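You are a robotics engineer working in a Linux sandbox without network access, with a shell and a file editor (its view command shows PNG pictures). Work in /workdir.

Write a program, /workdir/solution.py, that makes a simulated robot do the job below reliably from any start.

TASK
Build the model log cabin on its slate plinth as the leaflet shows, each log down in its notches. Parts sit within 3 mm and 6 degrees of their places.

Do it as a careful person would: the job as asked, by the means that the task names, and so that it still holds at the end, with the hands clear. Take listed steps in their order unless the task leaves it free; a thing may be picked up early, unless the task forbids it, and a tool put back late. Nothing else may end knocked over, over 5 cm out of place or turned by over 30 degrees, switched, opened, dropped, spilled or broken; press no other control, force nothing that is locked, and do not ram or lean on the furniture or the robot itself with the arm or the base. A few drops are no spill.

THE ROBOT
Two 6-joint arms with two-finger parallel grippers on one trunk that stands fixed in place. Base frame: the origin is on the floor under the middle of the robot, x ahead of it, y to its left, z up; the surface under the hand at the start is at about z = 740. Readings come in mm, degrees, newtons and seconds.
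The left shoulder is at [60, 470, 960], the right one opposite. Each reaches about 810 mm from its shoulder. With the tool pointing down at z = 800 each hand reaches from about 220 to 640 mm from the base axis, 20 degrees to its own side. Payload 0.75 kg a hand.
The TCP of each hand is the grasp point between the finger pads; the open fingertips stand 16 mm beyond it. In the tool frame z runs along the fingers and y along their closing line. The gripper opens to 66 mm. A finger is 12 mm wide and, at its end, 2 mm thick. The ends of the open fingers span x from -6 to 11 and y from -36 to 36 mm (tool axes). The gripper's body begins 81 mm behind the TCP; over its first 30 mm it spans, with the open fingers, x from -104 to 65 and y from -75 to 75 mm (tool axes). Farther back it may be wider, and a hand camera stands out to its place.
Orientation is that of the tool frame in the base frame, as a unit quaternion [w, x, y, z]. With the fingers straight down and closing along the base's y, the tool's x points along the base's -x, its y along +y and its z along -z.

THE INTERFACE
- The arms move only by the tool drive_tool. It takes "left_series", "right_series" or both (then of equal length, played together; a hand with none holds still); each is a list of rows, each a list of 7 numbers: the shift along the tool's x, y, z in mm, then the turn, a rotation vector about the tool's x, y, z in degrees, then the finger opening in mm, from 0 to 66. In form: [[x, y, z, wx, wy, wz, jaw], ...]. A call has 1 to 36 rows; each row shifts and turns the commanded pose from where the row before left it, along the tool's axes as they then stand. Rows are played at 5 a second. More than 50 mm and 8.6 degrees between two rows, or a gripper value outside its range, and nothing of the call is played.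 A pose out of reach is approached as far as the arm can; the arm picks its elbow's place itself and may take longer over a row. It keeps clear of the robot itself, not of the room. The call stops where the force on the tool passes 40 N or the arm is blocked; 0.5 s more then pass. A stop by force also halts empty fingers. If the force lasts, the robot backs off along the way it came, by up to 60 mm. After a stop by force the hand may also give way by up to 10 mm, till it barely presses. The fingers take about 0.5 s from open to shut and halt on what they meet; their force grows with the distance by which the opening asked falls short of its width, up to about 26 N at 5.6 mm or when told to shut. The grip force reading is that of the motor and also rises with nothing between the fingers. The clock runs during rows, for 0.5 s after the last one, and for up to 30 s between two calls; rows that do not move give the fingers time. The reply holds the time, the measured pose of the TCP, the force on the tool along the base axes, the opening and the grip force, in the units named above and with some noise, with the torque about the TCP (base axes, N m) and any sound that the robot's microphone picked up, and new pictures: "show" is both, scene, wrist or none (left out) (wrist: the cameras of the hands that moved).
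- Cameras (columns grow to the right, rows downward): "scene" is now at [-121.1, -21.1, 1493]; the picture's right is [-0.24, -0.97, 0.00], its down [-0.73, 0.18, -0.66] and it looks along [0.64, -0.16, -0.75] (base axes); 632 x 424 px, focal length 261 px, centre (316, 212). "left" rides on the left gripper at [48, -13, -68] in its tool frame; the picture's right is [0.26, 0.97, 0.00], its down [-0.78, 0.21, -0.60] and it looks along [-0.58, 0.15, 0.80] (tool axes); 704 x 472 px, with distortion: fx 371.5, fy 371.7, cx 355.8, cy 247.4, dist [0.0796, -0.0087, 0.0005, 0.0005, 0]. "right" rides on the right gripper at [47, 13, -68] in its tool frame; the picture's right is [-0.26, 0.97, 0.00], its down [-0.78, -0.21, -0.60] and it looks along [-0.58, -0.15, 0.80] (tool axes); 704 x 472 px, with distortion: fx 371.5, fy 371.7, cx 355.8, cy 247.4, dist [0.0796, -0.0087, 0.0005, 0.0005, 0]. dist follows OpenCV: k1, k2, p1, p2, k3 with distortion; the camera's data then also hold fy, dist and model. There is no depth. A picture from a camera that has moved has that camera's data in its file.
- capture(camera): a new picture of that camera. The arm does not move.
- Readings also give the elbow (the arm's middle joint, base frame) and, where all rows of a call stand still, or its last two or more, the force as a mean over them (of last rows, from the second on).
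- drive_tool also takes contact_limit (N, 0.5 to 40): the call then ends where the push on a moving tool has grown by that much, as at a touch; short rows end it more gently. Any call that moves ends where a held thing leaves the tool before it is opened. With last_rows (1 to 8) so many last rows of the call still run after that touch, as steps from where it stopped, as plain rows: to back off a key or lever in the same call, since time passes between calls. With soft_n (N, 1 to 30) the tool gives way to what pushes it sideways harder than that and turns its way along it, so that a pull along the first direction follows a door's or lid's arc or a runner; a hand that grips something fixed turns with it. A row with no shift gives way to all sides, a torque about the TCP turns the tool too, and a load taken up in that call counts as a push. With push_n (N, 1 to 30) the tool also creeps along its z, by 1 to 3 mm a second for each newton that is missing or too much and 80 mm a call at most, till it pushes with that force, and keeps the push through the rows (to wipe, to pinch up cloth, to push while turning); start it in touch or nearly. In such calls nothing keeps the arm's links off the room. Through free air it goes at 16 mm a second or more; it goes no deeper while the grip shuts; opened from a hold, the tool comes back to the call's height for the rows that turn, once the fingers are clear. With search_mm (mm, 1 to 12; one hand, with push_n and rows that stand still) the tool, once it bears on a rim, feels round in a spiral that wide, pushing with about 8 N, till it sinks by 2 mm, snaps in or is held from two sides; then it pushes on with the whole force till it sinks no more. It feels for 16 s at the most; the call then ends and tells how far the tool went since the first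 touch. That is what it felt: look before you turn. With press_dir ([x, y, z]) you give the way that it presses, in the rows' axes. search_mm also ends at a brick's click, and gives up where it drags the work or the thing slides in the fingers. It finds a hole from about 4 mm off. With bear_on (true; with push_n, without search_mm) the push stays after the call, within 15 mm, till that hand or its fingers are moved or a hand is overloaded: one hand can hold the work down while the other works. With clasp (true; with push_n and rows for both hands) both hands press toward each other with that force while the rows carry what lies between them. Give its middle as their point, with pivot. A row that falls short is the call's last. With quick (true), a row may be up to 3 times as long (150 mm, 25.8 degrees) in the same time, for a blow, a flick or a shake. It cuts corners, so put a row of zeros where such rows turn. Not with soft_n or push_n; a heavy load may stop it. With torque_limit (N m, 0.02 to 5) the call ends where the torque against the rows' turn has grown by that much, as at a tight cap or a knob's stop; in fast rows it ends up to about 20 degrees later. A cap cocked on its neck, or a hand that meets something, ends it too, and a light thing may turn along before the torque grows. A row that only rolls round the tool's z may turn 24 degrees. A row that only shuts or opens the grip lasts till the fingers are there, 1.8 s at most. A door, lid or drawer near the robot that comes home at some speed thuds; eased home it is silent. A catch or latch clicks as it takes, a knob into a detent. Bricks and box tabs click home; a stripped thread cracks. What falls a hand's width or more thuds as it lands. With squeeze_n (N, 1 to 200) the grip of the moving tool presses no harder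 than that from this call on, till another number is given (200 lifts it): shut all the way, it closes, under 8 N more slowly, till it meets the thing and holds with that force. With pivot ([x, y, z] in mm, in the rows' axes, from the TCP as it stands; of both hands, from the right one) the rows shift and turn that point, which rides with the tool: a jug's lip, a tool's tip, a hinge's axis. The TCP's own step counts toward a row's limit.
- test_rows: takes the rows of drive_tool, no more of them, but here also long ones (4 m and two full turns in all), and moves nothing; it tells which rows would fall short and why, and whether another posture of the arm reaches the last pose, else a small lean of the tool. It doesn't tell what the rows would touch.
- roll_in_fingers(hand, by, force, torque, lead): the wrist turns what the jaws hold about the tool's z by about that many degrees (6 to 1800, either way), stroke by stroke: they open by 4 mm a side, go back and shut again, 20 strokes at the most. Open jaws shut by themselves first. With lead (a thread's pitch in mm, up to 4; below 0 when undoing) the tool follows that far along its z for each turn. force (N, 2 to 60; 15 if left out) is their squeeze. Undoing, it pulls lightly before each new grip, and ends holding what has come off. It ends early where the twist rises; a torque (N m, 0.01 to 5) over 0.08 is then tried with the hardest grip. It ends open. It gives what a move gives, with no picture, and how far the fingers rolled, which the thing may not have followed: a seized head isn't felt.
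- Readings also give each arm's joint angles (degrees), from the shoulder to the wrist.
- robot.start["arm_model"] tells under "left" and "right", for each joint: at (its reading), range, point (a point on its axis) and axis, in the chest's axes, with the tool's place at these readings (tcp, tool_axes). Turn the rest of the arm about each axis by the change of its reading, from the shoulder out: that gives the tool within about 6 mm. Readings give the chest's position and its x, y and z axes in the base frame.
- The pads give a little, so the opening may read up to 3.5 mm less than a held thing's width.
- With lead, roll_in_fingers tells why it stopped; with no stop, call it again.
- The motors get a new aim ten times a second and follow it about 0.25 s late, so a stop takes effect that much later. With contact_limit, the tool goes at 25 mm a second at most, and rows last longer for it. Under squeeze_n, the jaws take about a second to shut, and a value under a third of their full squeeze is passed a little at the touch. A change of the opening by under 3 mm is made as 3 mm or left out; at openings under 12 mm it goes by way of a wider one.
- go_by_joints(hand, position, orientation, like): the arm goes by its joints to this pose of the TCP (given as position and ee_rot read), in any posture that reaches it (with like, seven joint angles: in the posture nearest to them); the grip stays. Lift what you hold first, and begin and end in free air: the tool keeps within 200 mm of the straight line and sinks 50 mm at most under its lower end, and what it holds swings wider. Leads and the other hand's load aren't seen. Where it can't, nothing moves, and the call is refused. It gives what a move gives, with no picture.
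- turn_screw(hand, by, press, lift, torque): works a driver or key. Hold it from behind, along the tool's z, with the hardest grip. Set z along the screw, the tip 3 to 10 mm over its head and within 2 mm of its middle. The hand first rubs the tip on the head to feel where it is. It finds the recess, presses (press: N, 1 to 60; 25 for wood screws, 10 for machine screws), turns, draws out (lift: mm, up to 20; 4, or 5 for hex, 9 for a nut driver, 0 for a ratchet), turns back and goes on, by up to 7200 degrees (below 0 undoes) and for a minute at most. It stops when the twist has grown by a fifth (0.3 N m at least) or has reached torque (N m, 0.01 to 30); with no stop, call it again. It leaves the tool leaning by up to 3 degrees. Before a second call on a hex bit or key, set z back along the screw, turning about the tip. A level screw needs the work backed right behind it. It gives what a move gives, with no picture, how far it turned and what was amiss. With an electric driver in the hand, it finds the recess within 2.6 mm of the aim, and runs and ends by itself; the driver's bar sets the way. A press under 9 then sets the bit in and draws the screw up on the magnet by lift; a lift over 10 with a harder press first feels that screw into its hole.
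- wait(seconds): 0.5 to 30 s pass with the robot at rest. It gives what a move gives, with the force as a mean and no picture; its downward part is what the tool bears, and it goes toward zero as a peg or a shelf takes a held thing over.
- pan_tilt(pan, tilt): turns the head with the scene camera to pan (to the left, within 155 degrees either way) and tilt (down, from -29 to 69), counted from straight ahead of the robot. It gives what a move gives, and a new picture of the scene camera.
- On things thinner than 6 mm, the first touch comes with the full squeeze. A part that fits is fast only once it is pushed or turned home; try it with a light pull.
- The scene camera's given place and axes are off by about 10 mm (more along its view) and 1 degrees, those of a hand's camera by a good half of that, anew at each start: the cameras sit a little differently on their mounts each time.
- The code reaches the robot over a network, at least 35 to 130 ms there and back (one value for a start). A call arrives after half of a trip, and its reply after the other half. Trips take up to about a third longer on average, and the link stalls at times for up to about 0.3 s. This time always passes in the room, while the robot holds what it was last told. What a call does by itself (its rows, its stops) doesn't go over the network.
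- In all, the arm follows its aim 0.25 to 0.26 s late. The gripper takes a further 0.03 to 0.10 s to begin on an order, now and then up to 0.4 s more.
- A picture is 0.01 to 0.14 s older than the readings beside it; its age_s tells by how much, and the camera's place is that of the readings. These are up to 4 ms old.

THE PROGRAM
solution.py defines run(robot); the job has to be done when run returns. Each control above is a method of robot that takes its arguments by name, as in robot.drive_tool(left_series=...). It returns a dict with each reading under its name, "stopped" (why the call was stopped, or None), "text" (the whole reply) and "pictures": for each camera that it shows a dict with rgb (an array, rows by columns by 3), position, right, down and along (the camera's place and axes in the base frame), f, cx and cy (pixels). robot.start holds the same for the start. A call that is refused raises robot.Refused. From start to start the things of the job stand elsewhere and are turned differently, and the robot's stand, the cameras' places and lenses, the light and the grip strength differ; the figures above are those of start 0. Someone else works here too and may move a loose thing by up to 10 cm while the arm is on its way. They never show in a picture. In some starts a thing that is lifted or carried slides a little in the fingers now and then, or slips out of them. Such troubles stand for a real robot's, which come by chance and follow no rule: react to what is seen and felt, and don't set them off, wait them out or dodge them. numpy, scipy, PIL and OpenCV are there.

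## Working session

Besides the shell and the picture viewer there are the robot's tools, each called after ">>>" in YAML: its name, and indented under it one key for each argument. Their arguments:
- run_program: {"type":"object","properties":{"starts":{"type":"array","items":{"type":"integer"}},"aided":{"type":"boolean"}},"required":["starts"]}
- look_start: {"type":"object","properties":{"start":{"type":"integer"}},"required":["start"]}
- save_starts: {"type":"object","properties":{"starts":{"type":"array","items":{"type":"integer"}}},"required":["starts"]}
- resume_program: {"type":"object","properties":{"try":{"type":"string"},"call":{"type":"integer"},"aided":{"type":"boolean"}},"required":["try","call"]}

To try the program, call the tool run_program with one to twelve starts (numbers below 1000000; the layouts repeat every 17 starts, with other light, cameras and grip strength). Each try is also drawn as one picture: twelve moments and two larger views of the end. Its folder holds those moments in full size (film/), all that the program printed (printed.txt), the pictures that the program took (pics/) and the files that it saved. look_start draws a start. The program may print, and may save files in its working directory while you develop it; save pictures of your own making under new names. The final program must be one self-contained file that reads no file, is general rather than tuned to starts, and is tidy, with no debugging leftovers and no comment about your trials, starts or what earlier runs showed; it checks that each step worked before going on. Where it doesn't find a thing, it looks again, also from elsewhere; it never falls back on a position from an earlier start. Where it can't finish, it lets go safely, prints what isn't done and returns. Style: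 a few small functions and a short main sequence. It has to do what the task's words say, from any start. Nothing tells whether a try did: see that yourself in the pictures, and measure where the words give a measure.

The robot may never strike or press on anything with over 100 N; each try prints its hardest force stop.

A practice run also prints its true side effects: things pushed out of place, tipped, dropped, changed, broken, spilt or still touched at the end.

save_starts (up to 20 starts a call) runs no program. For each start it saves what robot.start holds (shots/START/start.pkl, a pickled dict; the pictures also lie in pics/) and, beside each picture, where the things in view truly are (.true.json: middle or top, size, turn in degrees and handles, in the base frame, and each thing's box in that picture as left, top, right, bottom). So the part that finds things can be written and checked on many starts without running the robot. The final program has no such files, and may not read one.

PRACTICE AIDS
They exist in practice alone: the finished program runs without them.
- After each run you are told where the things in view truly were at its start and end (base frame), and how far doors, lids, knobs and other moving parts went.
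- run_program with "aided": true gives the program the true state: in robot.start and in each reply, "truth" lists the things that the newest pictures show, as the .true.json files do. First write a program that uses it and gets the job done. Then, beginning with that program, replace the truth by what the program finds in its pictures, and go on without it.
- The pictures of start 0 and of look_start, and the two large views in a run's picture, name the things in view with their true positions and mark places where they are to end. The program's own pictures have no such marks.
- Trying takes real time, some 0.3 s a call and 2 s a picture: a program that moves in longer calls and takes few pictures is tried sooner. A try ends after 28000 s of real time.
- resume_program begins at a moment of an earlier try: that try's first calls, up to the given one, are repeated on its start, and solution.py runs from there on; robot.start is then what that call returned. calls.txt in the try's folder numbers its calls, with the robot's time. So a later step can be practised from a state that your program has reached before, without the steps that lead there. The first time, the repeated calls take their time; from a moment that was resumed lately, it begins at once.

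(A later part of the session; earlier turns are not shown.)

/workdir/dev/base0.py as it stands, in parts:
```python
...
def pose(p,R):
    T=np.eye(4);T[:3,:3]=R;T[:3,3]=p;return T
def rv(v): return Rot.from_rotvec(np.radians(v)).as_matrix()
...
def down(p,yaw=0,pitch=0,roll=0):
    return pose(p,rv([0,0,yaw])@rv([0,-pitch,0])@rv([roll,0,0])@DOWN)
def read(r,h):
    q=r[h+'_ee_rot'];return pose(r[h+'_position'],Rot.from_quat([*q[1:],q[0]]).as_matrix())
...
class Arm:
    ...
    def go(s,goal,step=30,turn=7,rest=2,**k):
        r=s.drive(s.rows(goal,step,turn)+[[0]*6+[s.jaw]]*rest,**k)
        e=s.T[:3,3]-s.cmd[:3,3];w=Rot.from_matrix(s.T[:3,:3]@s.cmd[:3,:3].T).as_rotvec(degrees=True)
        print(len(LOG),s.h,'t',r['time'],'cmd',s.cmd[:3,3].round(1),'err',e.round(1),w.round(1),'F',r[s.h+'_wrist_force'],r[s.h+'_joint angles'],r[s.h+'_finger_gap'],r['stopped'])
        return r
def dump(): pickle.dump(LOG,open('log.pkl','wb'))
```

```bash
cd /workdir; ls runs/003_start0 runs/003_start0/pics; head -c 7000 runs/003_start0/printed.txt | cut -c1-200; head -5 runs/003_start0/calls.txt | cut -c1-300
```

```text
runs/003_start0:
calls.txt
film
film.png
log.pkl
pics
printed.txt
solution.py

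runs/003_start0/pics:
000_left.json
000_left.png
000_right.json
000_right.png
000_scene.json
000_scene.png
004_right.json
004_right.png
006_right.json
006_right.png
007_right.json
007_right.png
008_right.json
008_right.png
010_right.json
010_right.png
011_right.json
011_right.png
012_right.json
012_right.png
/workdir/runs/003_start0 2
1 right t 1.2 cmd [ 405.7 -212.   986. ] err [0.2 0.  0. ] [-0.1 -0.   0. ] F [0.4, 0.5, 0.9] [36.7, 15.9, 0.0, 83.0, -0.1, 82.3, 36.5] 65.9 None
2 right t 2.4 cmd [ 405.7 -212.   986. ] err [0.2 0.  0. ] [-0.1 -0.   0. ] F [0.8, -0.3, 0.2] [36.7, 15.9, 0.0, 83.0, -0.1, 82.3, 36.5] 65.9 None
3 right t 3.6 cmd [ 405.7 -212.   986. ] err [0.2 0.  0. ] [-0.1 -0.   0. ] F [-0.4, -1.1, 0.5] [36.7, 15.9, 0.0, 83.0, -0.1, 82.3, 36.5] 65.9 None
time: 3.6
left_position: [329.4, 128.7, 980.6]
left_ee_rot: [-0.007, 0.001, 1.0, 0.009]
left_wrist_force: [0.2, -1.0, 0.7]
left_mean force: [0.49, -0.82, 0.38]
left_ft_torque: [0.08, 0.01, 0.03]
left_finger_gap: 65.9
left_grip_force: 0.1
left_joint angles: [51.7, 16.7, 0.0, 82.8, 0.1, 81.8, 51.5]
left_elbow: [149.0, 358.1, 1230.0]
right_position: [405.9, -212.0, 986.0]
right_ee_rot: [-0.008, -0.002, 1.0, -0.007]
right_wrist_force: [-0.4, -1.1, 0.5]
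right_mean force: [0.47, 0.61, 0.09]
right_ft_torque: [0.0, 0.03, 0.07]
right_finger_gap: 65.9
right_grip_force: 0.0
right_joint angles: [36.7, 15.9, 0.0, 83.0, -0.1, 82.3, 36.5]
right_elbow: [172.2, -387.0, 1232.0]
right joints allow a turn about the tool's z of: [130.0, -210.0]
chest position: [-0.1, -0.1, 960.0]
chest axes: [[1.0, 0.0, 0.0], [0.0, 1.0, 0.0], [0.0, 0.0, 1.0]]
head pan, tilt: [-13.8, 48.4]
dict_keys(['stopped', 'text', 'time', 'left_position', 'left_ee_rot', 'left_wrist_force', 'left_mean force', 'left_ft_torque', 'left_finger_gap', 'left_grip_force', 'left_joint angles', 'left_elbow', 
4 right t 5.8 cmd [ 520. -110.  900.] err [ 2.2 -4.5  1.8] [-0.2  0.3 -0.3] F [-2.5, -1.7, 0.2] [42.0, 35.7, 0.0, 70.9, -16.2, 53.4, 39.6] 65.9 None
5 right t 7.7 cmd [ 570. -110.  990.] err [-2.4  2.5 -1.2] [-0.3  0.3  0.1] F [-10.3, -7.7, -3.0] [39.3, 44.3, 0.0, 38.5, -12.3, 75.8, 29.9] 65.9 None
6 right t 9.7 cmd [ 520. -190.  900.] err [ -2.1   4.4 -10.4] [-0.6  0.9  0.5] F [6.3, 4.9, -1.0] [35.6, 27.8, 0.0, 87.0, -14.8, 44.5, 33.7] 65.9 None
7 right t 11.6 cmd [ 570. -190.  990.] err [-2.   0.7 -0.6] [-0.   0.3  0.1] F [-8.1, -4.3, -2.4] [32.0, 30.3, 0.0, 63.1, -9.9, 63.8, 24.4] 65.9 None
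8 right t 13.6 cmd [ 520. -270.  900.] err [-0.1  1.4 -8.2] [0.  0.9 0.1] F [5.9, 3.6, -1.2] [26.2, 20.5, 0.0, 98.6, -10.3, 38.1, 23.0] 65.9 None
9 right t 15.4 cmd [ 570. -270.  990.] err [-5.   2.6 -2.3] [0.2 0.4 0.2] F [-8.2, -2.0, -1.8] [23.9, 21.8, 0.0, 77.3, -6.5, 57.1, 16.1] 65.9 None
13.249131441116333
10 right t 17.8 cmd [ 400. -200.  950.] err [ 5.1 -1.5 -5. ] [-0.6  0.3  0. ] F [7.2, 3.9, -0.2] [38.0, 18.3, 0.0, 87.4, -0.3, 75.0, 38.0] 65.9 None
11 right t 18.7 cmd [ 401. -200.  950.] err [ 3.6 -1.9 -5. ] [-0.7  0.5  0. ] F [2.7, 1.6, -1.9] [38.0, 18.3, 0.0, 87.4, -0.2, 75.1, 38.0] 65.9 None
12 right t 19.5 cmd [ 402. -200.  950.] err [ 2.2 -1.8 -5.2] [-0.8  0.5  0. ] F [3.1, 0.7, -1.6] [38.0, 18.3, 0.0, 87.4, -0.2, 75.1, 38.0] 65.9 None
13 right t 20.3 cmd [ 403. -200.  950.] err [ 1.1 -2.  -5.2] [-0.8  0.6  0. ] F [0.3, 0.1, -2.1] [38.0, 18.3, 0.0, 87.4, -0.2, 75.2, 38.0] 65.9 None
14 right t 21.1 cmd [ 404. -200.  950.] err [ 0.1 -2.  -5.2] [-0.8  0.6  0. ] F [1.0, 0.9, -2.7] [38.0, 18.3, 0.0, 87.4, -0.2, 75.2, 38.0] 65.9 None
15 right t 21.9 cmd [ 405. -200.  950.] err [-0.4 -1.9 -4.2] [-0.8  0.5  0. ] F [-2.6, -2.0, -2.2] [38.0, 18.3, 0.0, 87.2, -0.2, 75.3, 38.0] 65.9 None
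16 right t 22.8 cmd [ 406. -200.  950.] err [-1.3 -1.8 -4.1] [-0.7  0.5  0. ] F [-3.2, -2.3, -1.6] [38.0, 18.3, 0.0, 87.2, -0.2, 75.4, 38.0] 65.9 None
17 right t 23.6 cmd [ 407. -200.  950.] err [-1.5 -1.4 -2.3] [-0.6  0.3  0. ] F [-3.6, -2.2, -1.5] [38.0, 18.3, 0.0, 86.9, -0.2, 75.5, 38.0] 65.9 None
18 right t 24.4 cmd [ 408. -200.  950.] err [-2.3 -1.  -1.9] [-0.6  0.3  0. ] F [-3.1, -2.0, -1.1] [38.0, 18.3, 0.0, 86.8, -0.2, 75.6, 38.0] 65.9 None
19 right t 25.2 cmd [ 407. -200.  950.] err [-1.3 -1.  -1.9] [-0.6  0.3  0. ] F [-2.1, -0.8, -1.7] [38.0, 18.3, 0.0, 86.8, -0.2, 75.6, 38.0] 65.9 None
20 right t 26.0 cmd [ 406. -200.  950.] err [-0.2 -0.9 -1.9] [-0.6  0.3  0. ] F [0.7, -0.1, -1.9] [38.0, 18.3, 0.0, 86.7, -0.2, 75.6, 38.0] 65.9 None
21 right t 26.8 cmd [ 405. -200.  950.] err [ 0.9 -0.8 -1.9] [-0.6  0.3  0. ] F [1.8, 1.3, 0.9] [38.0, 18.3, 0.0, 86.7, -0.2, 75.6, 38.0] 65.9 None
22 right t 27.7 cmd [ 404. -200.  950.] err [ 1.9 -0.7 -2.2] [-0.6  0.3  0. ] F [4.8, 3.7, 1.2] [38.0, 18.3, 0.0, 86.8, -0.2, 75.5, 38.0] 65.9 None
23 right t 28.5 cmd [ 403. -200.  950.] err [ 2.4 -1.1 -3.8] [-0.6  0.5  0. ] F [5.7, 3.4, 0.7] [38.0, 18.3, 0.0, 87.2, -0.2, 75.2, 38.0] 65.9 None
24 right t 29.3 cmd [ 402. -200.  950.] err [ 3.1 -1.4 -3.8] [-0.6  0.5  0. ] F [5.7, 4.5, 0.1] [38.0, 18.3, 0.0, 87.3, -0.2, 75.2, 38.0] 65.9 None
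25 right t 30.1 cmd [ 401. -200.  950.] err [ 3.5 -1.7 -4.1] [-0.6  0.5 -0.1] F [7.3, 5.3, -0.1] [38.0, 18.2, 0.0, 87.5, -0.2, 75.1, 38.1] 65.9 None
26 right t 30.9 cmd [ 400. -200.  950.] err [ 2.8 -1.6 -4.7] [-0.6  0.5 -0.1] F [6.2, 4.1, -0.6] [38.1, 18.0, 0.0, 87.9, -0.2, 74.9, 38.2] 65.9 None
27 right t 31.8 cmd [ 400. -199.  950.] err [ 1.8 -1.8 -4.7] [-0.6  0.5 -0.1] F [3.5, 2.2, -0.4] [38.3, 18.0, 0.0, 87.9, -0.2, 74.9, 38.4] 65.9 None
28 right t 32.6 cmd [ 400. -198.  950.] err [ 1.8 -2.8 -4.7] [-0.6  0.5 -0.1] F [3.1, 1.4, -1.7] [38.3, 18.0, 0.0, 87.9, -0.2, 74.9, 38.4] 65.9 None
29 right t 33.4 cmd [ 400. -197.  950.] err [ 0.4 -3.4 -4.6] [-0.8  0.6 -0.1] F [-0.1, -0.8, -2.5] [38.5, 18.0, 0.0, 87.9, -0.2, 75.1, 38.6] 65.9 None
30 right t 34.2 cmd [ 400. -196.  950.] err [-0.5 -3.4 -4.6] [-0.8  0.6  0. ] F [0.0, -1.0, -2.2] [38.6, 18.0, 0.0, 87.9, -0.2, 75.1, 38.7] 65.9 None
31 right t 35.0 cmd [ 400. -195.  950.] err [ 0.2 -3.5 -4. ] [-0.7  0.5  0. ] F [-2.2, -1.9, -2.5] [38.7, 18.0, 0.0, 87.7, -0.2, 75.1, 38.8] 65.9 None
32 right t 35.9 cmd [ 400. -194.  950.] err [-0.6 -3.3 -3.7] [-0.7  0.5  0. ] F [-1.5, -3.1, -2.2] [38.9, 18.0, 0.0, 87.7, -0.2, 75.1, 38.9] 65.9 None
33 right t 36.7 cmd [ 400. -193.  950.] err [-0.2 -3.3 -2.3] [-0.5  0.3  0. ] F [-2.2, -2.5, -1.8] [38.9, 18.0, 0.0, 87.4, -0.2, 75.2, 39.0] 65.9 None
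34 right t 37.5 cmd [ 400. -192.  950.] err [-0.2 -4.3 -2.3] [-0.5  0.3  0. ] F [-2.6, -3.5, -2.1] [38.9, 18.0, 0.0, 87.4, -0.2, 75.2, 39.0] 65.9 None
35 right t 38.3 cmd [ 400. -193.  950.] err [-0.2 -3.3 -2.3] [-0.5  0.3  0. ] F [-3.4, -3.4, -2.9] [38.9, 18.0, 0.0, 87.4, -0.2, 75.2, 39.0] 65.9 None
36 right t 39.1 cmd [ 400. -194.  950.] err [-0.2 -2.3 -2.3] [-0.5  0.3  0. ] F [-2.6, -3.1, -1.8] [38.9, 18.0, 0.0, 87.4, -0.2, 75.2, 39.0] 65.9 None
37 right t 40.0 cmd [ 400. -195.  950.] err [-0.2 -1.3 -2.2] [-0.5  0.3  0. ] F [0.3, -0.3, -1.2] [38.9, 18.0, 0.0, 87.4, -0.2, 75.2, 39.0] 65.9 None
38 right t 40.8 cmd [ 400. -196.  950.] err [ 0
1 1.2 s drive_tool
2 2.4 s drive_tool
3 3.6 s drive_tool
4 5.8 s drive_tool
5 7.7 s drive_tool
```

```bash
cd /workdir && python3 -c "
import pickle,cv2,numpy as np
L=pickle.load(open('runs/003_start0/log.pkl','rb'))
ims=[cv2.rotate(r['pictures']['right']['rgb'][:,:,::-1].copy(),cv2.ROTATE_180) for h,c,r in L if r['pictures']]
print(len(ims))
cv2.imwrite('dev/v.png',np.vstack([np.hstack(ims[2*i:2*i+2]) for i in range(3)]))
"
```

```text
7
```

View /workdir/dev/v.png

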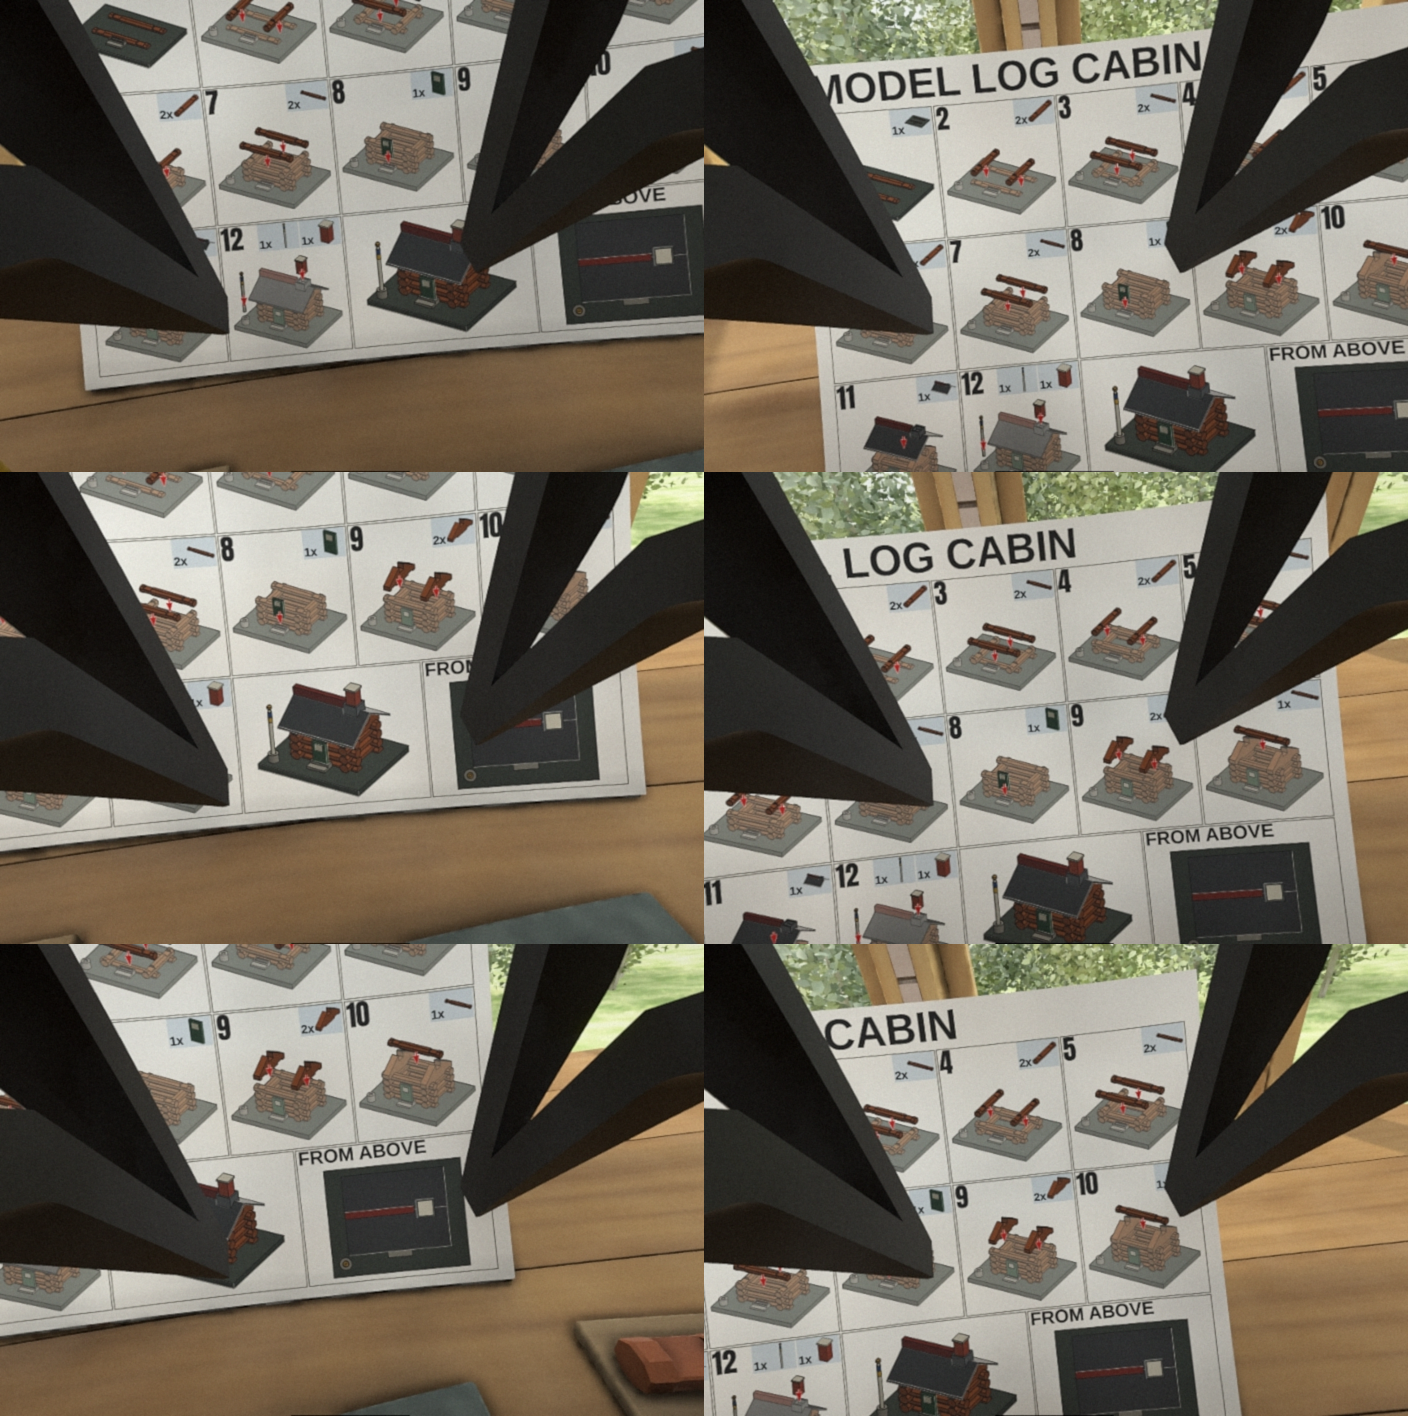

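```bash
cd /workdir
cat >> dev/base0.py <<'EOF'
class Kin:
    def __init__(s,start,h):
        m=start['arm_model'][h];k=[0,1,3,4,5,6]
        s.q0=np.array(m['at'])[k];s.range=np.array(m['range'])[k]
        s.P=np.array(m['point'])[k]+[0,0,960];s.A=np.array(m['axis'])[k];s.A/=np.linalg.norm(s.A,axis=1)[:,None]
        s.T0=pose(np.array(m['tcp'])+[0,0,960],Rot.from_matrix(np.array(m['tool_axes']).T).as_matrix())
    def fk(s,q):
        T=np.eye(4);P=[];A=[]
        for p,a,d in zip(s.P,s.A,q-s.q0):
            P.append(T[:3,:3]@p+T[:3,3]);A.append(T[:3,:3]@a)
            R=rv(a*d);T=T@pose(p-R@p,R)
        T=T@s.T0;P=np.array(P);A=np.array(A)
        return T,np.vstack([np.cross(A,T[:3,3]-P).T*np.pi/180,A.T]),P
    def ik(s,G,q):
        q=np.array(q,float)
        for i in range(60):
            T,J,_=s.fk(q);e=np.r_[G[:3,3]-T[:3,3],Rot.from_matrix(G[:3,:3]@T[:3,:3].T).as_rotvec(degrees=True)]
            if np.abs(e).max()<.01: return q
            d=np.linalg.solve(J.T@J+.01*np.eye(6),J.T@e);q=np.clip(q+d/max(1,np.abs(d).max()/15),s.range[:,0],s.range[:,1])
        return None
def joints(r,h): return np.array(r[h+'_joint angles'])[[0,1,3,4,5,6]]
def lookat(start,h,p,dist,yaw,pitch=0,roll=0,px=(355,150)):
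    c=start['pictures'][h];C=pose(c['position'],np.array([c['right'],c['down'],c['along']]).T)
    X=np.linalg.inv(read(start,h))@C
    d=np.array([(px[0]-c['cx'])/c['f'],(px[1]-c['cy'])/c['f'],1]);d*=dist/np.linalg.norm(d)
    T=down([0,0,0],yaw,pitch,roll);T[:3,3]=np.array(p)-T[:3,:3]@(X[:3,:3]@d+X[:3,3]);return T
EOF
cat > dev/t1.py <<'EOF'
from base0 import *
import cv2
st=pickle.load(open('../shots/0/start.pkl','rb'))
L=pickle.load(open('../runs/003_start0/log.pkl','rb'))
K=Kin(st,'right')
print(np.linalg.norm(np.diff(K.P,axis=0),axis=1),np.linalg.norm(K.P[4]-K.T0[:3,3]))
for h,c,r in L[2:11]:
    T=read(r,h);F=K.fk(joints(r,h))[0];print((T-F)[:3,3].round(2),(K.ik(c,joints(r,h))-K.ik(T,joints(r,h))).round(2))
c=st['pictures']['scene']
def bp(u,v,z):
    d=c['along']+c['right']*(u-c['cx'])/c['f']+c['down']*(v-c['cy'])/c['f'];return (c['position']+d*(z-c['position'][2])/d[2]).round()
# crop origin
ox,oy=331-170,228-130
for n,u,v,z in(('flagbase',284,293,765),('chim',282,328,790),('door',303,385,755),('roof',665,250,790),('sock',374,368,775),('slot',434,337,760),('leafL',234,264,740),('leafR',487,228,740),('plinth',423,317,750)):
    print(n,bp(ox+u/2.5,oy+v/2.5,z))
for s in range(4):
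    st=pickle.load(open(f'../shots/{s}/start.pkl','rb'))
    for h in('left','right'):
        c=st['pictures'][h];C=pose(c['position'],np.array([c['right'],c['down'],c['along']]).T)
        print((np.linalg.inv(read(st,h))@C)[:3].round(3).tolist())
print(L[9][2]['truth'][:2])
EOF
cd dev; python3 t1.py
```

```text
[ 48.1        305.8190478  199.97782377 100.02849594 104.72482991] 199.74418639850327
[-0.52  0.32 -0.08] [-0.03 -0.08  0.11  0.09 -0.1  -0.04]
[ 0.36 -0.06  0.18] [ 0.52  0.17  0.15 -0.3  -0.56  0.53]
[-0.02  0.4  -0.4 ] [-0.36 -0.31  0.43  0.11 -0.55 -0.19]
[-0.05  0.59  0.43] [-0.51 -1.44  0.58 -0.08 -0.28  0.05]
[-0.12 -0.42 -0.35] [-0.13  0.12 -0.23 -0.14 -0.16  0.02]
[ 0.23 -0.18 -0.08] [ 0.03 -1.11  0.28 -0.7   0.11  0.52]
[ 0.13 -0.33  0.38] [-0.38  0.47 -1.07 -0.24  0.25 -0.24]
[-0.08  0.2  -0.21] [ 0.46 -1.23  0.87  0.25 -0.26  0.39]
[-0.1  -0.25 -0.21] [ 0.37 -1.07  0.63  0.27 -0.34  0.3 ]
flagbase [527. -23. 765.]
chim [443. -12. 790.]
door [369. -26. 755.]
roof [ 453. -595.  790.]
sock [ 359. -121.  775.]
slot [ 400. -217.  760.]
leafL [629.  46. 740.]
leafR [ 612. -373.  740.]
plinth [ 446. -214.  750.]
[[0.257, -0.775, -0.577, 47.704], [0.966, 0.206, 0.154, -12.958], [-0.001, -0.597, 0.802, -68.181]]
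[[-0.257, -0.776, -0.576, 48.55], [0.966, -0.207, -0.153, 13.264], [-0.0, -0.596, 0.803, -68.695]]
[[0.259, -0.776, -0.576, 47.875], [0.966, 0.209, 0.153, -12.857], [0.001, -0.596, 0.803, -67.976]]
[[-0.255, -0.777, -0.576, 48.546], [0.967, -0.203, -0.154, 13.429], [0.002, -0.596, 0.803, -68.525]]
[[0.258, -0.775, -0.577, 47.58], [0.966, 0.208, 0.153, -12.72], [0.001, -0.597, 0.802, -67.611]]
[[-0.256, -0.775, -0.577, 48.666], [0.967, -0.205, -0.152, 12.878], [-0.001, -0.597, 0.802, -68.523]]
[[0.256, -0.776, -0.576, 47.572], [0.967, 0.206, 0.153, -12.984], [0.0, -0.596, 0.803, -67.939]]
[[-0.257, -0.775, -0.577, 50.295], [0.967, -0.207, -0.151, 13.459], [-0.002, -0.597, 0.802, -67.016]]
[{'name': 'cabin plinth', 'centre': [436.0, -211.0, 757.0], 'size': [240.0, 190.0, 35.0], 'yaw': -85.0, 'tilt': 0, 'foot_top_z': [740.0, 775.0]}, {'name': 'short log', 'centre': [278.0, -443.0, 759.0], 'size': [125.0, 20.0, 19.0], 'yaw': -92.0, 'tilt': 0, 'foot_top_z': [749.0, 768.0]}]
```

```bash
cd /workdir && cat > dev/surv.py <<'EOF'
def plan(st):
    V=[]
    def add(h,p,d,yaws,pitch=0,px=(355,170)):
        for y in yaws: V.append((h,lookat(st,h,p,d,y,pitch,px=px)))
    add('right',[436,-211,755],330,(0,70,140,200),px=(355,150))
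    add('right',[400,-217,760],170,(200,140,70,0))
    add('right',[365,-135,765],180,(0,-60))
    add('right',[485,-160,760],160,(-60,))
    add('right',[436,-211,755],300,(-70,))
    add('right',[382,-447,759],300,(-70,0))
    add('right',[382,-447,759],165,(0,-45,-90))
    add('right',[300,-598,770],195,(-90,-130,-180))
    add('right',[455,-598,785],230,(-150,-90,-40,0,45,90))
    add('right',[505,-598,800],170,(90,0))
    add('right',[300,-598,770],195,(45,0,-45))
    add('right',[400,-500,760],350,(0,))
    add('left',[400,100,755],340,(0,-60))
    add('left',[323,109,759],170,(-90,-45,0))
    add('left',[369,-26,775],200,(-20,-60,-100),pitch=10)
    add('left',[443,-12,775],190,(-100,-70,-40),pitch=20)
    add('left',[527,-23,810],200,(-40,-70),pitch=35)
    add('left',[400,200,755],360,(-60,))
    add('right',[436,-211,755],360,(60,))
    add('right',[527,-23,810],200,(50,80),pitch=30)
    add('right',[443,-12,775],200,(100,60),pitch=15)
    add('right',[369,-26,775],190,(20,60,100),pitch=15)
    add('right',[369,-26,775],220,(150,),pitch=0)
    return V
def run(robot):
    A={h:Arm(robot,h) for h in('left','right')}
    K={h:Kin(robot.start,h) for h in A};q={h:joints(robot.start,h) for h in A}
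    for h,T in plan(robot.start):
        g=K[h].ik(T,q[h])
        if g is None: continue
        q[h]=g;A[h].go(T,rest=3,show='wrist')
    dump()
EOF
cd dev; cat > t2.py <<'EOF'
from base0 import *
exec(open('surv.py').read())
st=pickle.load(open('../shots/0/start.pkl','rb'))
K={h:Kin(st,h) for h in ('left','right')};q={h:joints(st,h) for h in K}
for i,(h,T) in enumerate(plan(st)):
    g=K[h].ik(T,q[h])
    if g is not None:q[h]=g
    print(i,h,T[:3,3].round(),None if g is None else g.round())
EOF
python3 t2.py; cat base0.py surv.py | sed 's/^        print(len(LOG).*/        if r["stopped"]: print(len(LOG),r["stopped"])/' > ../solution.py
```

```text
0 right [ 366. -192.  992.] [42. 11. 88.  0. 80. 42.]
1 right [ 394. -271.  992.] [ 31.   7.  94.  -0.  79. -39.]
2 right [ 478. -271.  992.] [  26.   21.   74.   -0.   85. -115.]
3 right [ 509. -205.  992.] [  31.   35.   51.   -0.   94. -169.]
4 right [ 421. -215.  846.] [  35.   26.   95.   -0.   58. -165.]
5 right [ 412. -234.  846.] [  34.   23.  100.   -0.   56. -106.]
6 right [ 388. -234.  846.] [ 36.  20. 105.  -0.  54. -34.]
7 right [ 380. -212.  846.] [ 39.  21. 103.   0.  55.  39.]
8 right [ 341. -128.  860.] [51. 25. 94.  0. 61. 51.]
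9 right [ 358. -111.  860.] [ 50.  29.  87.   0.  64. 110.]
10 right [ 481. -144.  837.] [38. 43. 66.  0. 70. 98.]
11 right [ 430. -136.  959.] [ 42.  30.  67.   0.  84. 112.]
12 right [ 376. -372.  963.] [ 17.  -2. 112.   0.  71.  87.]
13 right [ 309. -427.  963.] [ 10. -17. 127.   0.  70.  10.]
14 right [ 364. -442.  840.] [  5.   6. 129.   0.  45.   5.]
15 right [ 373. -431.  840.] [  7.   8. 126.   0.  46.  52.]
16 right [ 387. -429.  840.] [  7.  10. 123.   0.  47.  97.]
17 right [ 308. -568.  878.] [-21.  -5. 134.   0.  52.  68.]
18 right [ 326. -580.  878.] [-22.  -2. 129.   0.  52. 107.]
19 right [ 330. -606.  878.] [-27.   1. 126.   0.  53. 153.]
20 right [ 500. -586.  925.] [-15.  22.  85.   0.  72. 135.]
21 right [ 467. -553.  925.] [-12.  15.  96.   0.  69.  78.]
22 right [ 429. -560.  925.] [-14.   9. 105.   0.  66.  26.]
23 right [ 410. -586.  925.] [-18.   7. 108.  -0.  65. -18.]
24 right [ 415. -621.  925.] [-23.  10. 104.  -0.  66. -68.]
25 right [ 443. -643.  925.] [ -24.   16.   95.   -0.   69. -114.]
26 right [ 500. -618.  886.] [ -19.   27.   86.   -0.   67. -109.]
27 right [ 485. -593.  886.] [-16.  23.  93.  -0.  65. -16.]
28 right [ 273. -614.  878.] [-34.  -7. 136.  -0.  51. -79.]
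29 right [ 270. -590.  878.] [-30. -10. 139.  -0.  51. -30.]
30 right [ 284. -571.  878.] [-24.  -9. 138.   0.  51.  21.]
31 right [ 307. -475. 1009.] [ -1. -20. 121.   0.  80.  -1.]
32 left [309.  77. 995.] [58. 22. 72.  0. 86. 58.]
33 left [334. 167. 995.] [ 48.  10.  89.  -0.  81. -12.]
34 left [318. 131. 845.] [ 53.  24. 100.  -0.  57. -37.]
35 left [304. 121. 845.] [ 55.  24. 100.   0.  57.  10.]
36 left [301. 104. 845.] [57. 26. 96.  0. 58. 57.]
37 left [316. -16. 881.] [65. 39. 66. -8. 68. 47.]
38 left [335.  16. 881.] [59. 33. 76.  0. 60. -1.]
39 left [370.  28. 881.] [ 52.  37.  69.   8.  67. -50.]
40 left [447.  52. 863.] [ 41.  42.  66.  19.  63. -66.]
41 left [414.  45. 863.] [ 47.  34.  81.  10.  47. -28.]
42 left [390.  23. 863.] [55. 34. 81. -7. 46. 20.]
43 left [451.  30. 883.] [ 50.  32.  85. -12.  29.  19.]
44 left [487.  61. 883.] [ 38.  35.  80.  30.  38. -51.]
45 left [ 328.  273. 1013.] [ 36.  -4. 104.  -0.  80. -24.]
46 right [ 364. -282. 1013.] [ 32.   0.  99.  -0.  81. -28.]
47 right [466. -82. 891.] [ 42.  28.  88.   7.  34. -12.]
48 right [ 504. -105.  891.] [ 32.  35.  75.  28.  52. -62.]
49 right [445. -73. 876.] [ 41.  39.  67.  14.  66. -64.]
50 right [405. -60. 876.] [ 49.  32.  81.   4.  53. -13.]
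51 right [315. -37. 868.] [ 64.  28.  88. -13.  53.  50.]
52 right [335. -69. 868.] [55. 24. 96.  2. 45. -6.]
53 right [371. -81. 868.] [ 47.  29.  88.  15.  55. -61.]
54 right [399. -56. 906.] [ 51.  40.  59.  -0.  81. -99.]
```

>>> run_program:
  starts: [0]
  aided: true

```text
start 0: the program ran to its end; ended at 143 s after 55 calls; force stops 0; side effects: none; picture: runs/004_start0/film.png
truly, at the start (base frame, mm): cabin plinth middle [436.0, -211.0, 757.0], turned -85.0 degrees; short log middle [278.0, -443.0, 759.0], turned -92.0 degrees; long log middle [269.0, 149.0, 759.0], turned -89.0 degrees; short log middle [330.0, -445.0, 759.0], turned -92.0 degrees; long log middle [323.0, 109.0, 759.0], turned 80.0 degrees; short log middle [382.0, -447.0, 759.0], turned -92.0 degrees; long log middle [373.0, 150.0, 759.0], turned -89.0 degrees; short log middle [433.0, -450.0, 759.0], turned -92.0 degrees; long log middle [425.0, 150.0, 759.0], turned -89.0 degrees; short log middle [485.0, -452.0, 759.0], turned -92.0 degrees; long log middle [477.0, 151.0, 759.0], turned -89.0 degrees; short log middle [537.0, -454.0, 759.0], turned -92.0 degrees; long log middle [529.0, 151.0, 759.0], turned -89.0 degrees; gable middle [271.0, -597.0, 772.0], turned -92.0 degrees; gable middle [323.0, -599.0, 772.0], turned -92.0 degrees; long log middle [475.0, 32.0, 759.0], turned -177.0 degrees
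truly, at the end (base frame, mm): cabin plinth middle [436.0, -211.0, 757.0], turned -85.0 degrees; short log middle [278.0, -443.0, 759.0], turned -92.0 degrees; long log middle [269.0, 149.0, 759.0], turned -89.0 degrees; short log middle [330.0, -445.0, 759.0], turned -92.0 degrees; long log middle [323.0, 109.0, 759.0], turned 80.0 degrees; short log middle [382.0, -447.0, 759.0], turned -92.0 degrees; long log middle [373.0, 150.0, 759.0], turned -89.0 degrees; short log middle [433.0, -450.0, 759.0], turned -92.0 degrees; long log middle [425.0, 150.0, 759.0], turned -89.0 degrees; short log middle [485.0, -452.0, 759.0], turned -92.0 degrees; long log middle [477.0, 151.0, 759.0], turned -89.0 degrees; short log middle [537.0, -454.0, 759.0], turned -92.0 degrees; long log middle [529.0, 151.0, 759.0], turned -89.0 degrees; gable middle [271.0, -597.0, 772.0], turned -92.0 degrees; gable middle [323.0, -599.0, 772.0], turned -92.0 degrees; long log middle [475.0, 32.0, 759.0], turned -177.0 degrees
```

```bash
cd /workdir/dev && cat > vw.py <<'EOF'
import pickle,cv2,numpy as np,sys
def grid(ims,cols,path='v.png',scale=1,labels=None):
    ims=[cv2.resize(i,None,fx=scale,fy=scale,interpolation=cv2.INTER_AREA if scale<1 else cv2.INTER_CUBIC) for i in ims]
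    h=max(i.shape[0] for i in ims);w=max(i.shape[1] for i in ims)
    ims=[cv2.copyMakeBorder(i,0,h-i.shape[0],0,w-i.shape[1],0) for i in ims]
    if labels is not None:
        for i,l in zip(ims,labels): cv2.putText(i,str(l),(5,h-8),0,.6,(0,255,255),2)
    while len(ims)%cols: ims.append(ims[0]*0)
    cv2.imwrite(path,np.vstack([np.hstack(ims[i:i+cols]) for i in range(0,len(ims),cols)]))
if __name__=='__main__':
    L=pickle.load(open(sys.argv[1],'rb'));idx=eval(sys.argv[2])
    grid([L[i][2]['pictures'][L[i][0]]['rgb'][:,:,::-1].copy() for i in idx],int(sys.argv[3]),scale=float(sys.argv[4]),labels=idx)
EOF
python3 vw.py ../runs/004_start0/log.pkl "[0,2,4,5,6,7,8,9,10,14,15,16]" 3 0.9
```

```text
(no output)
```

View /workdir/dev/v.png

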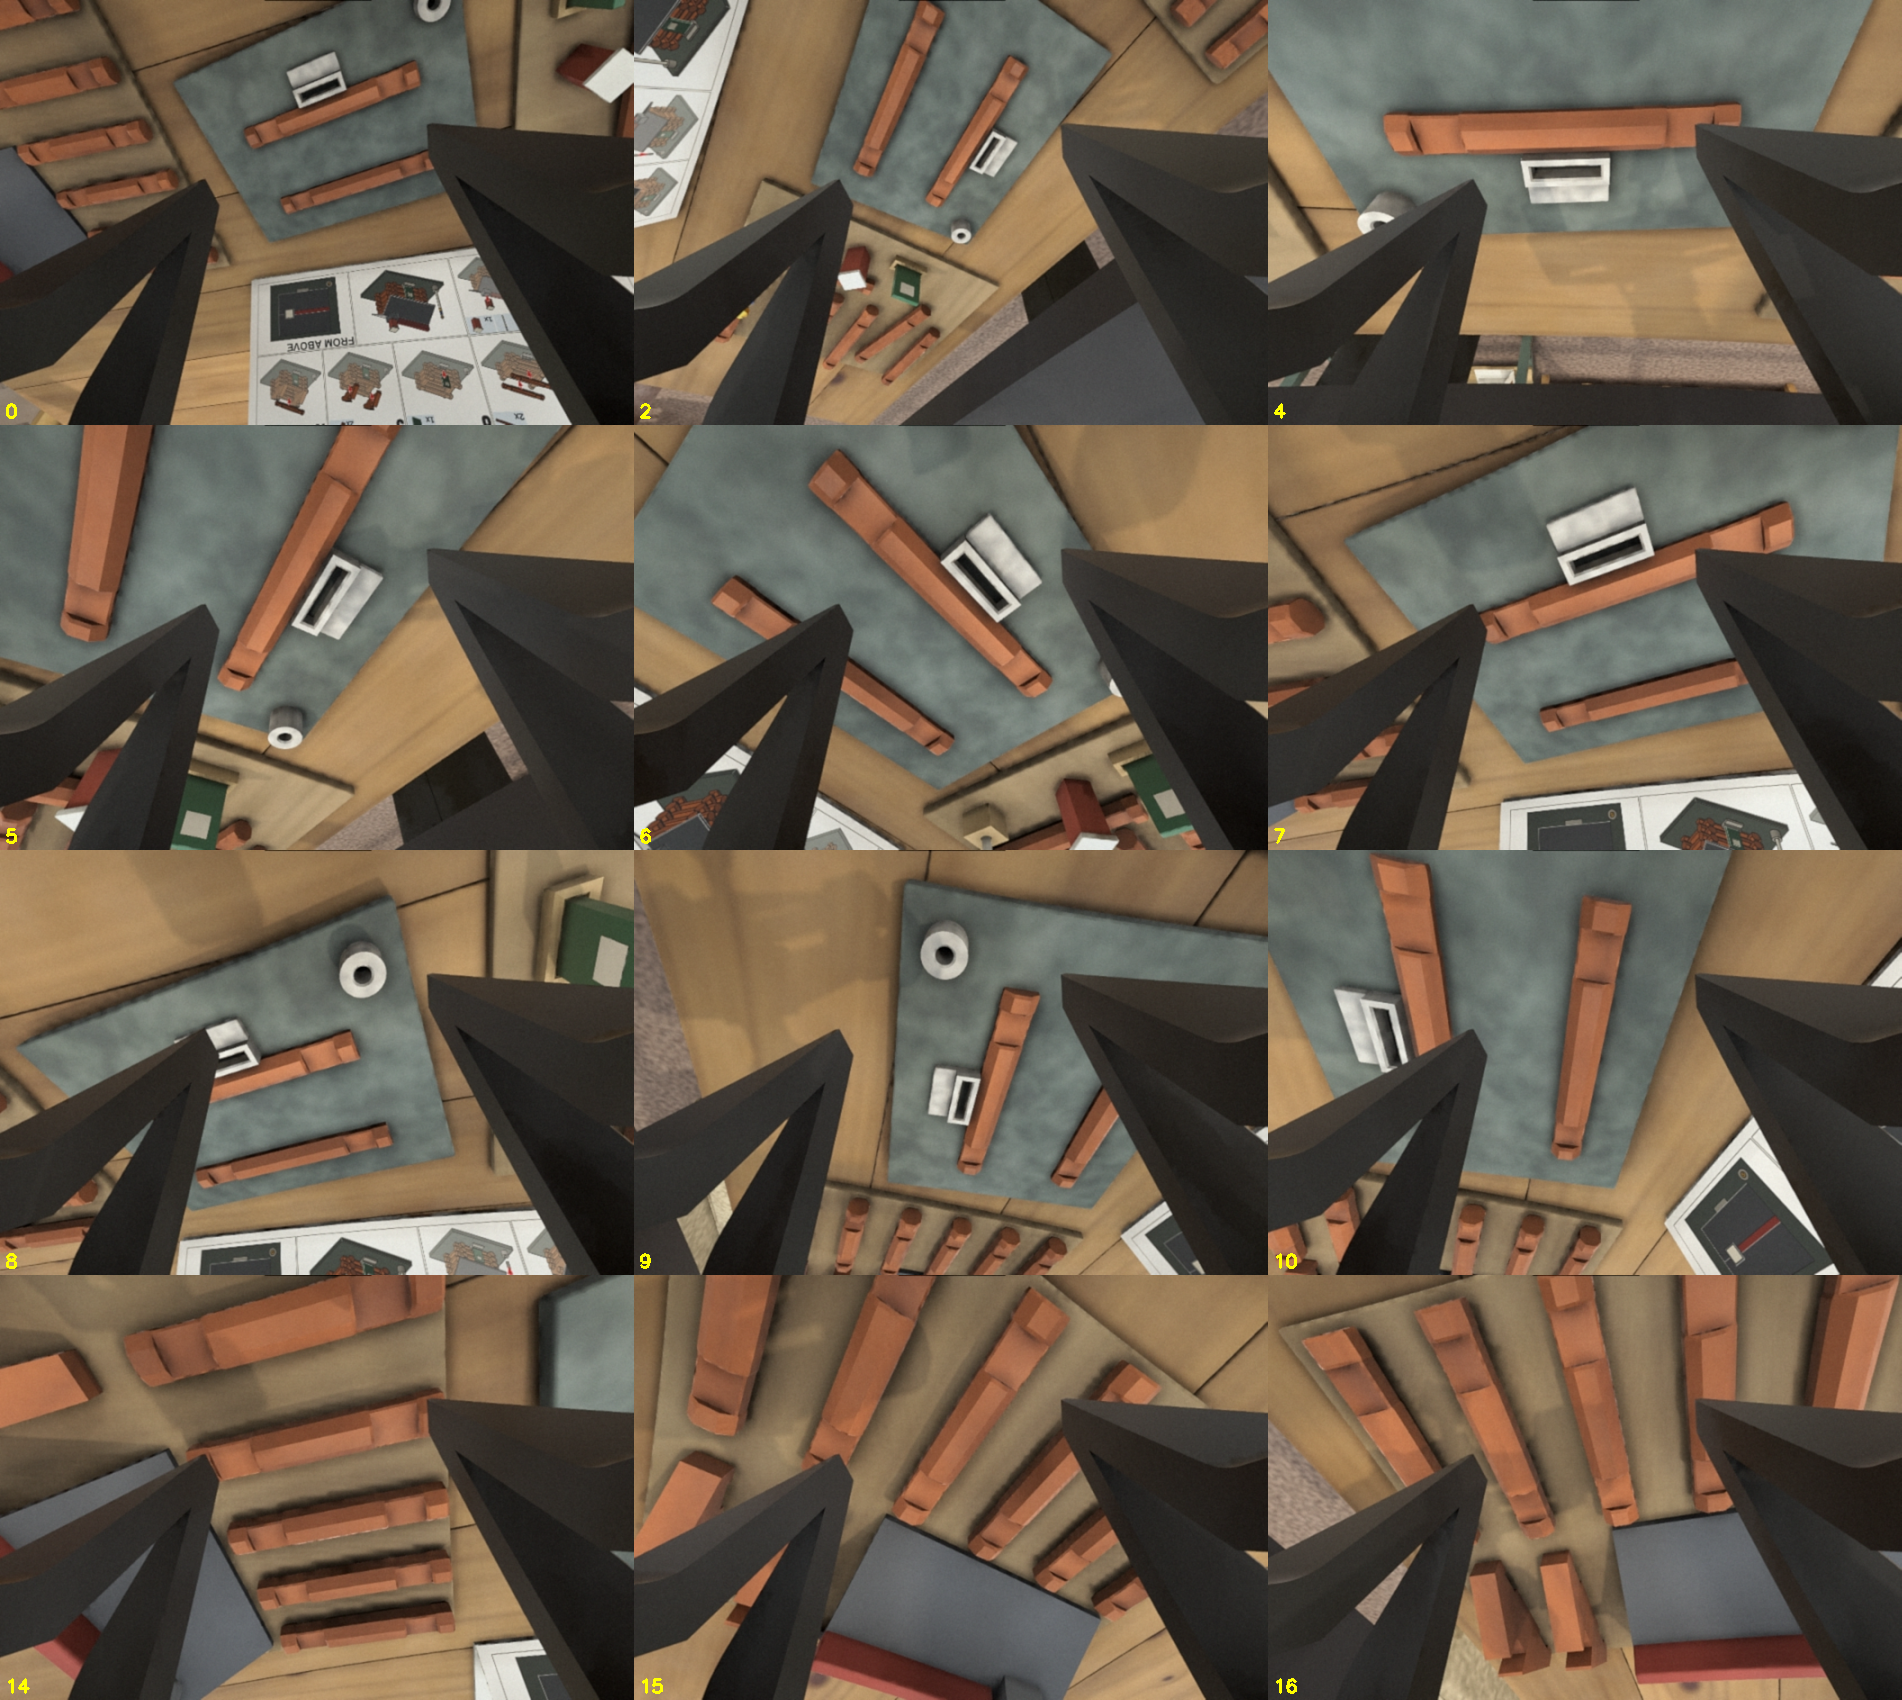

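```bash
cd /workdir/dev && python3 vw.py ../runs/004_start0/log.pkl "[17,18,19,21,22,23,25,26,27,28,29,30]" 3 0.9; mv v.png v1.png;  python3 vw.py ../runs/004_start0/log.pkl "[35,37,38,40,41,42,43,44,47,48,50,52]" 3 0.9
```

```text
(no output)
```

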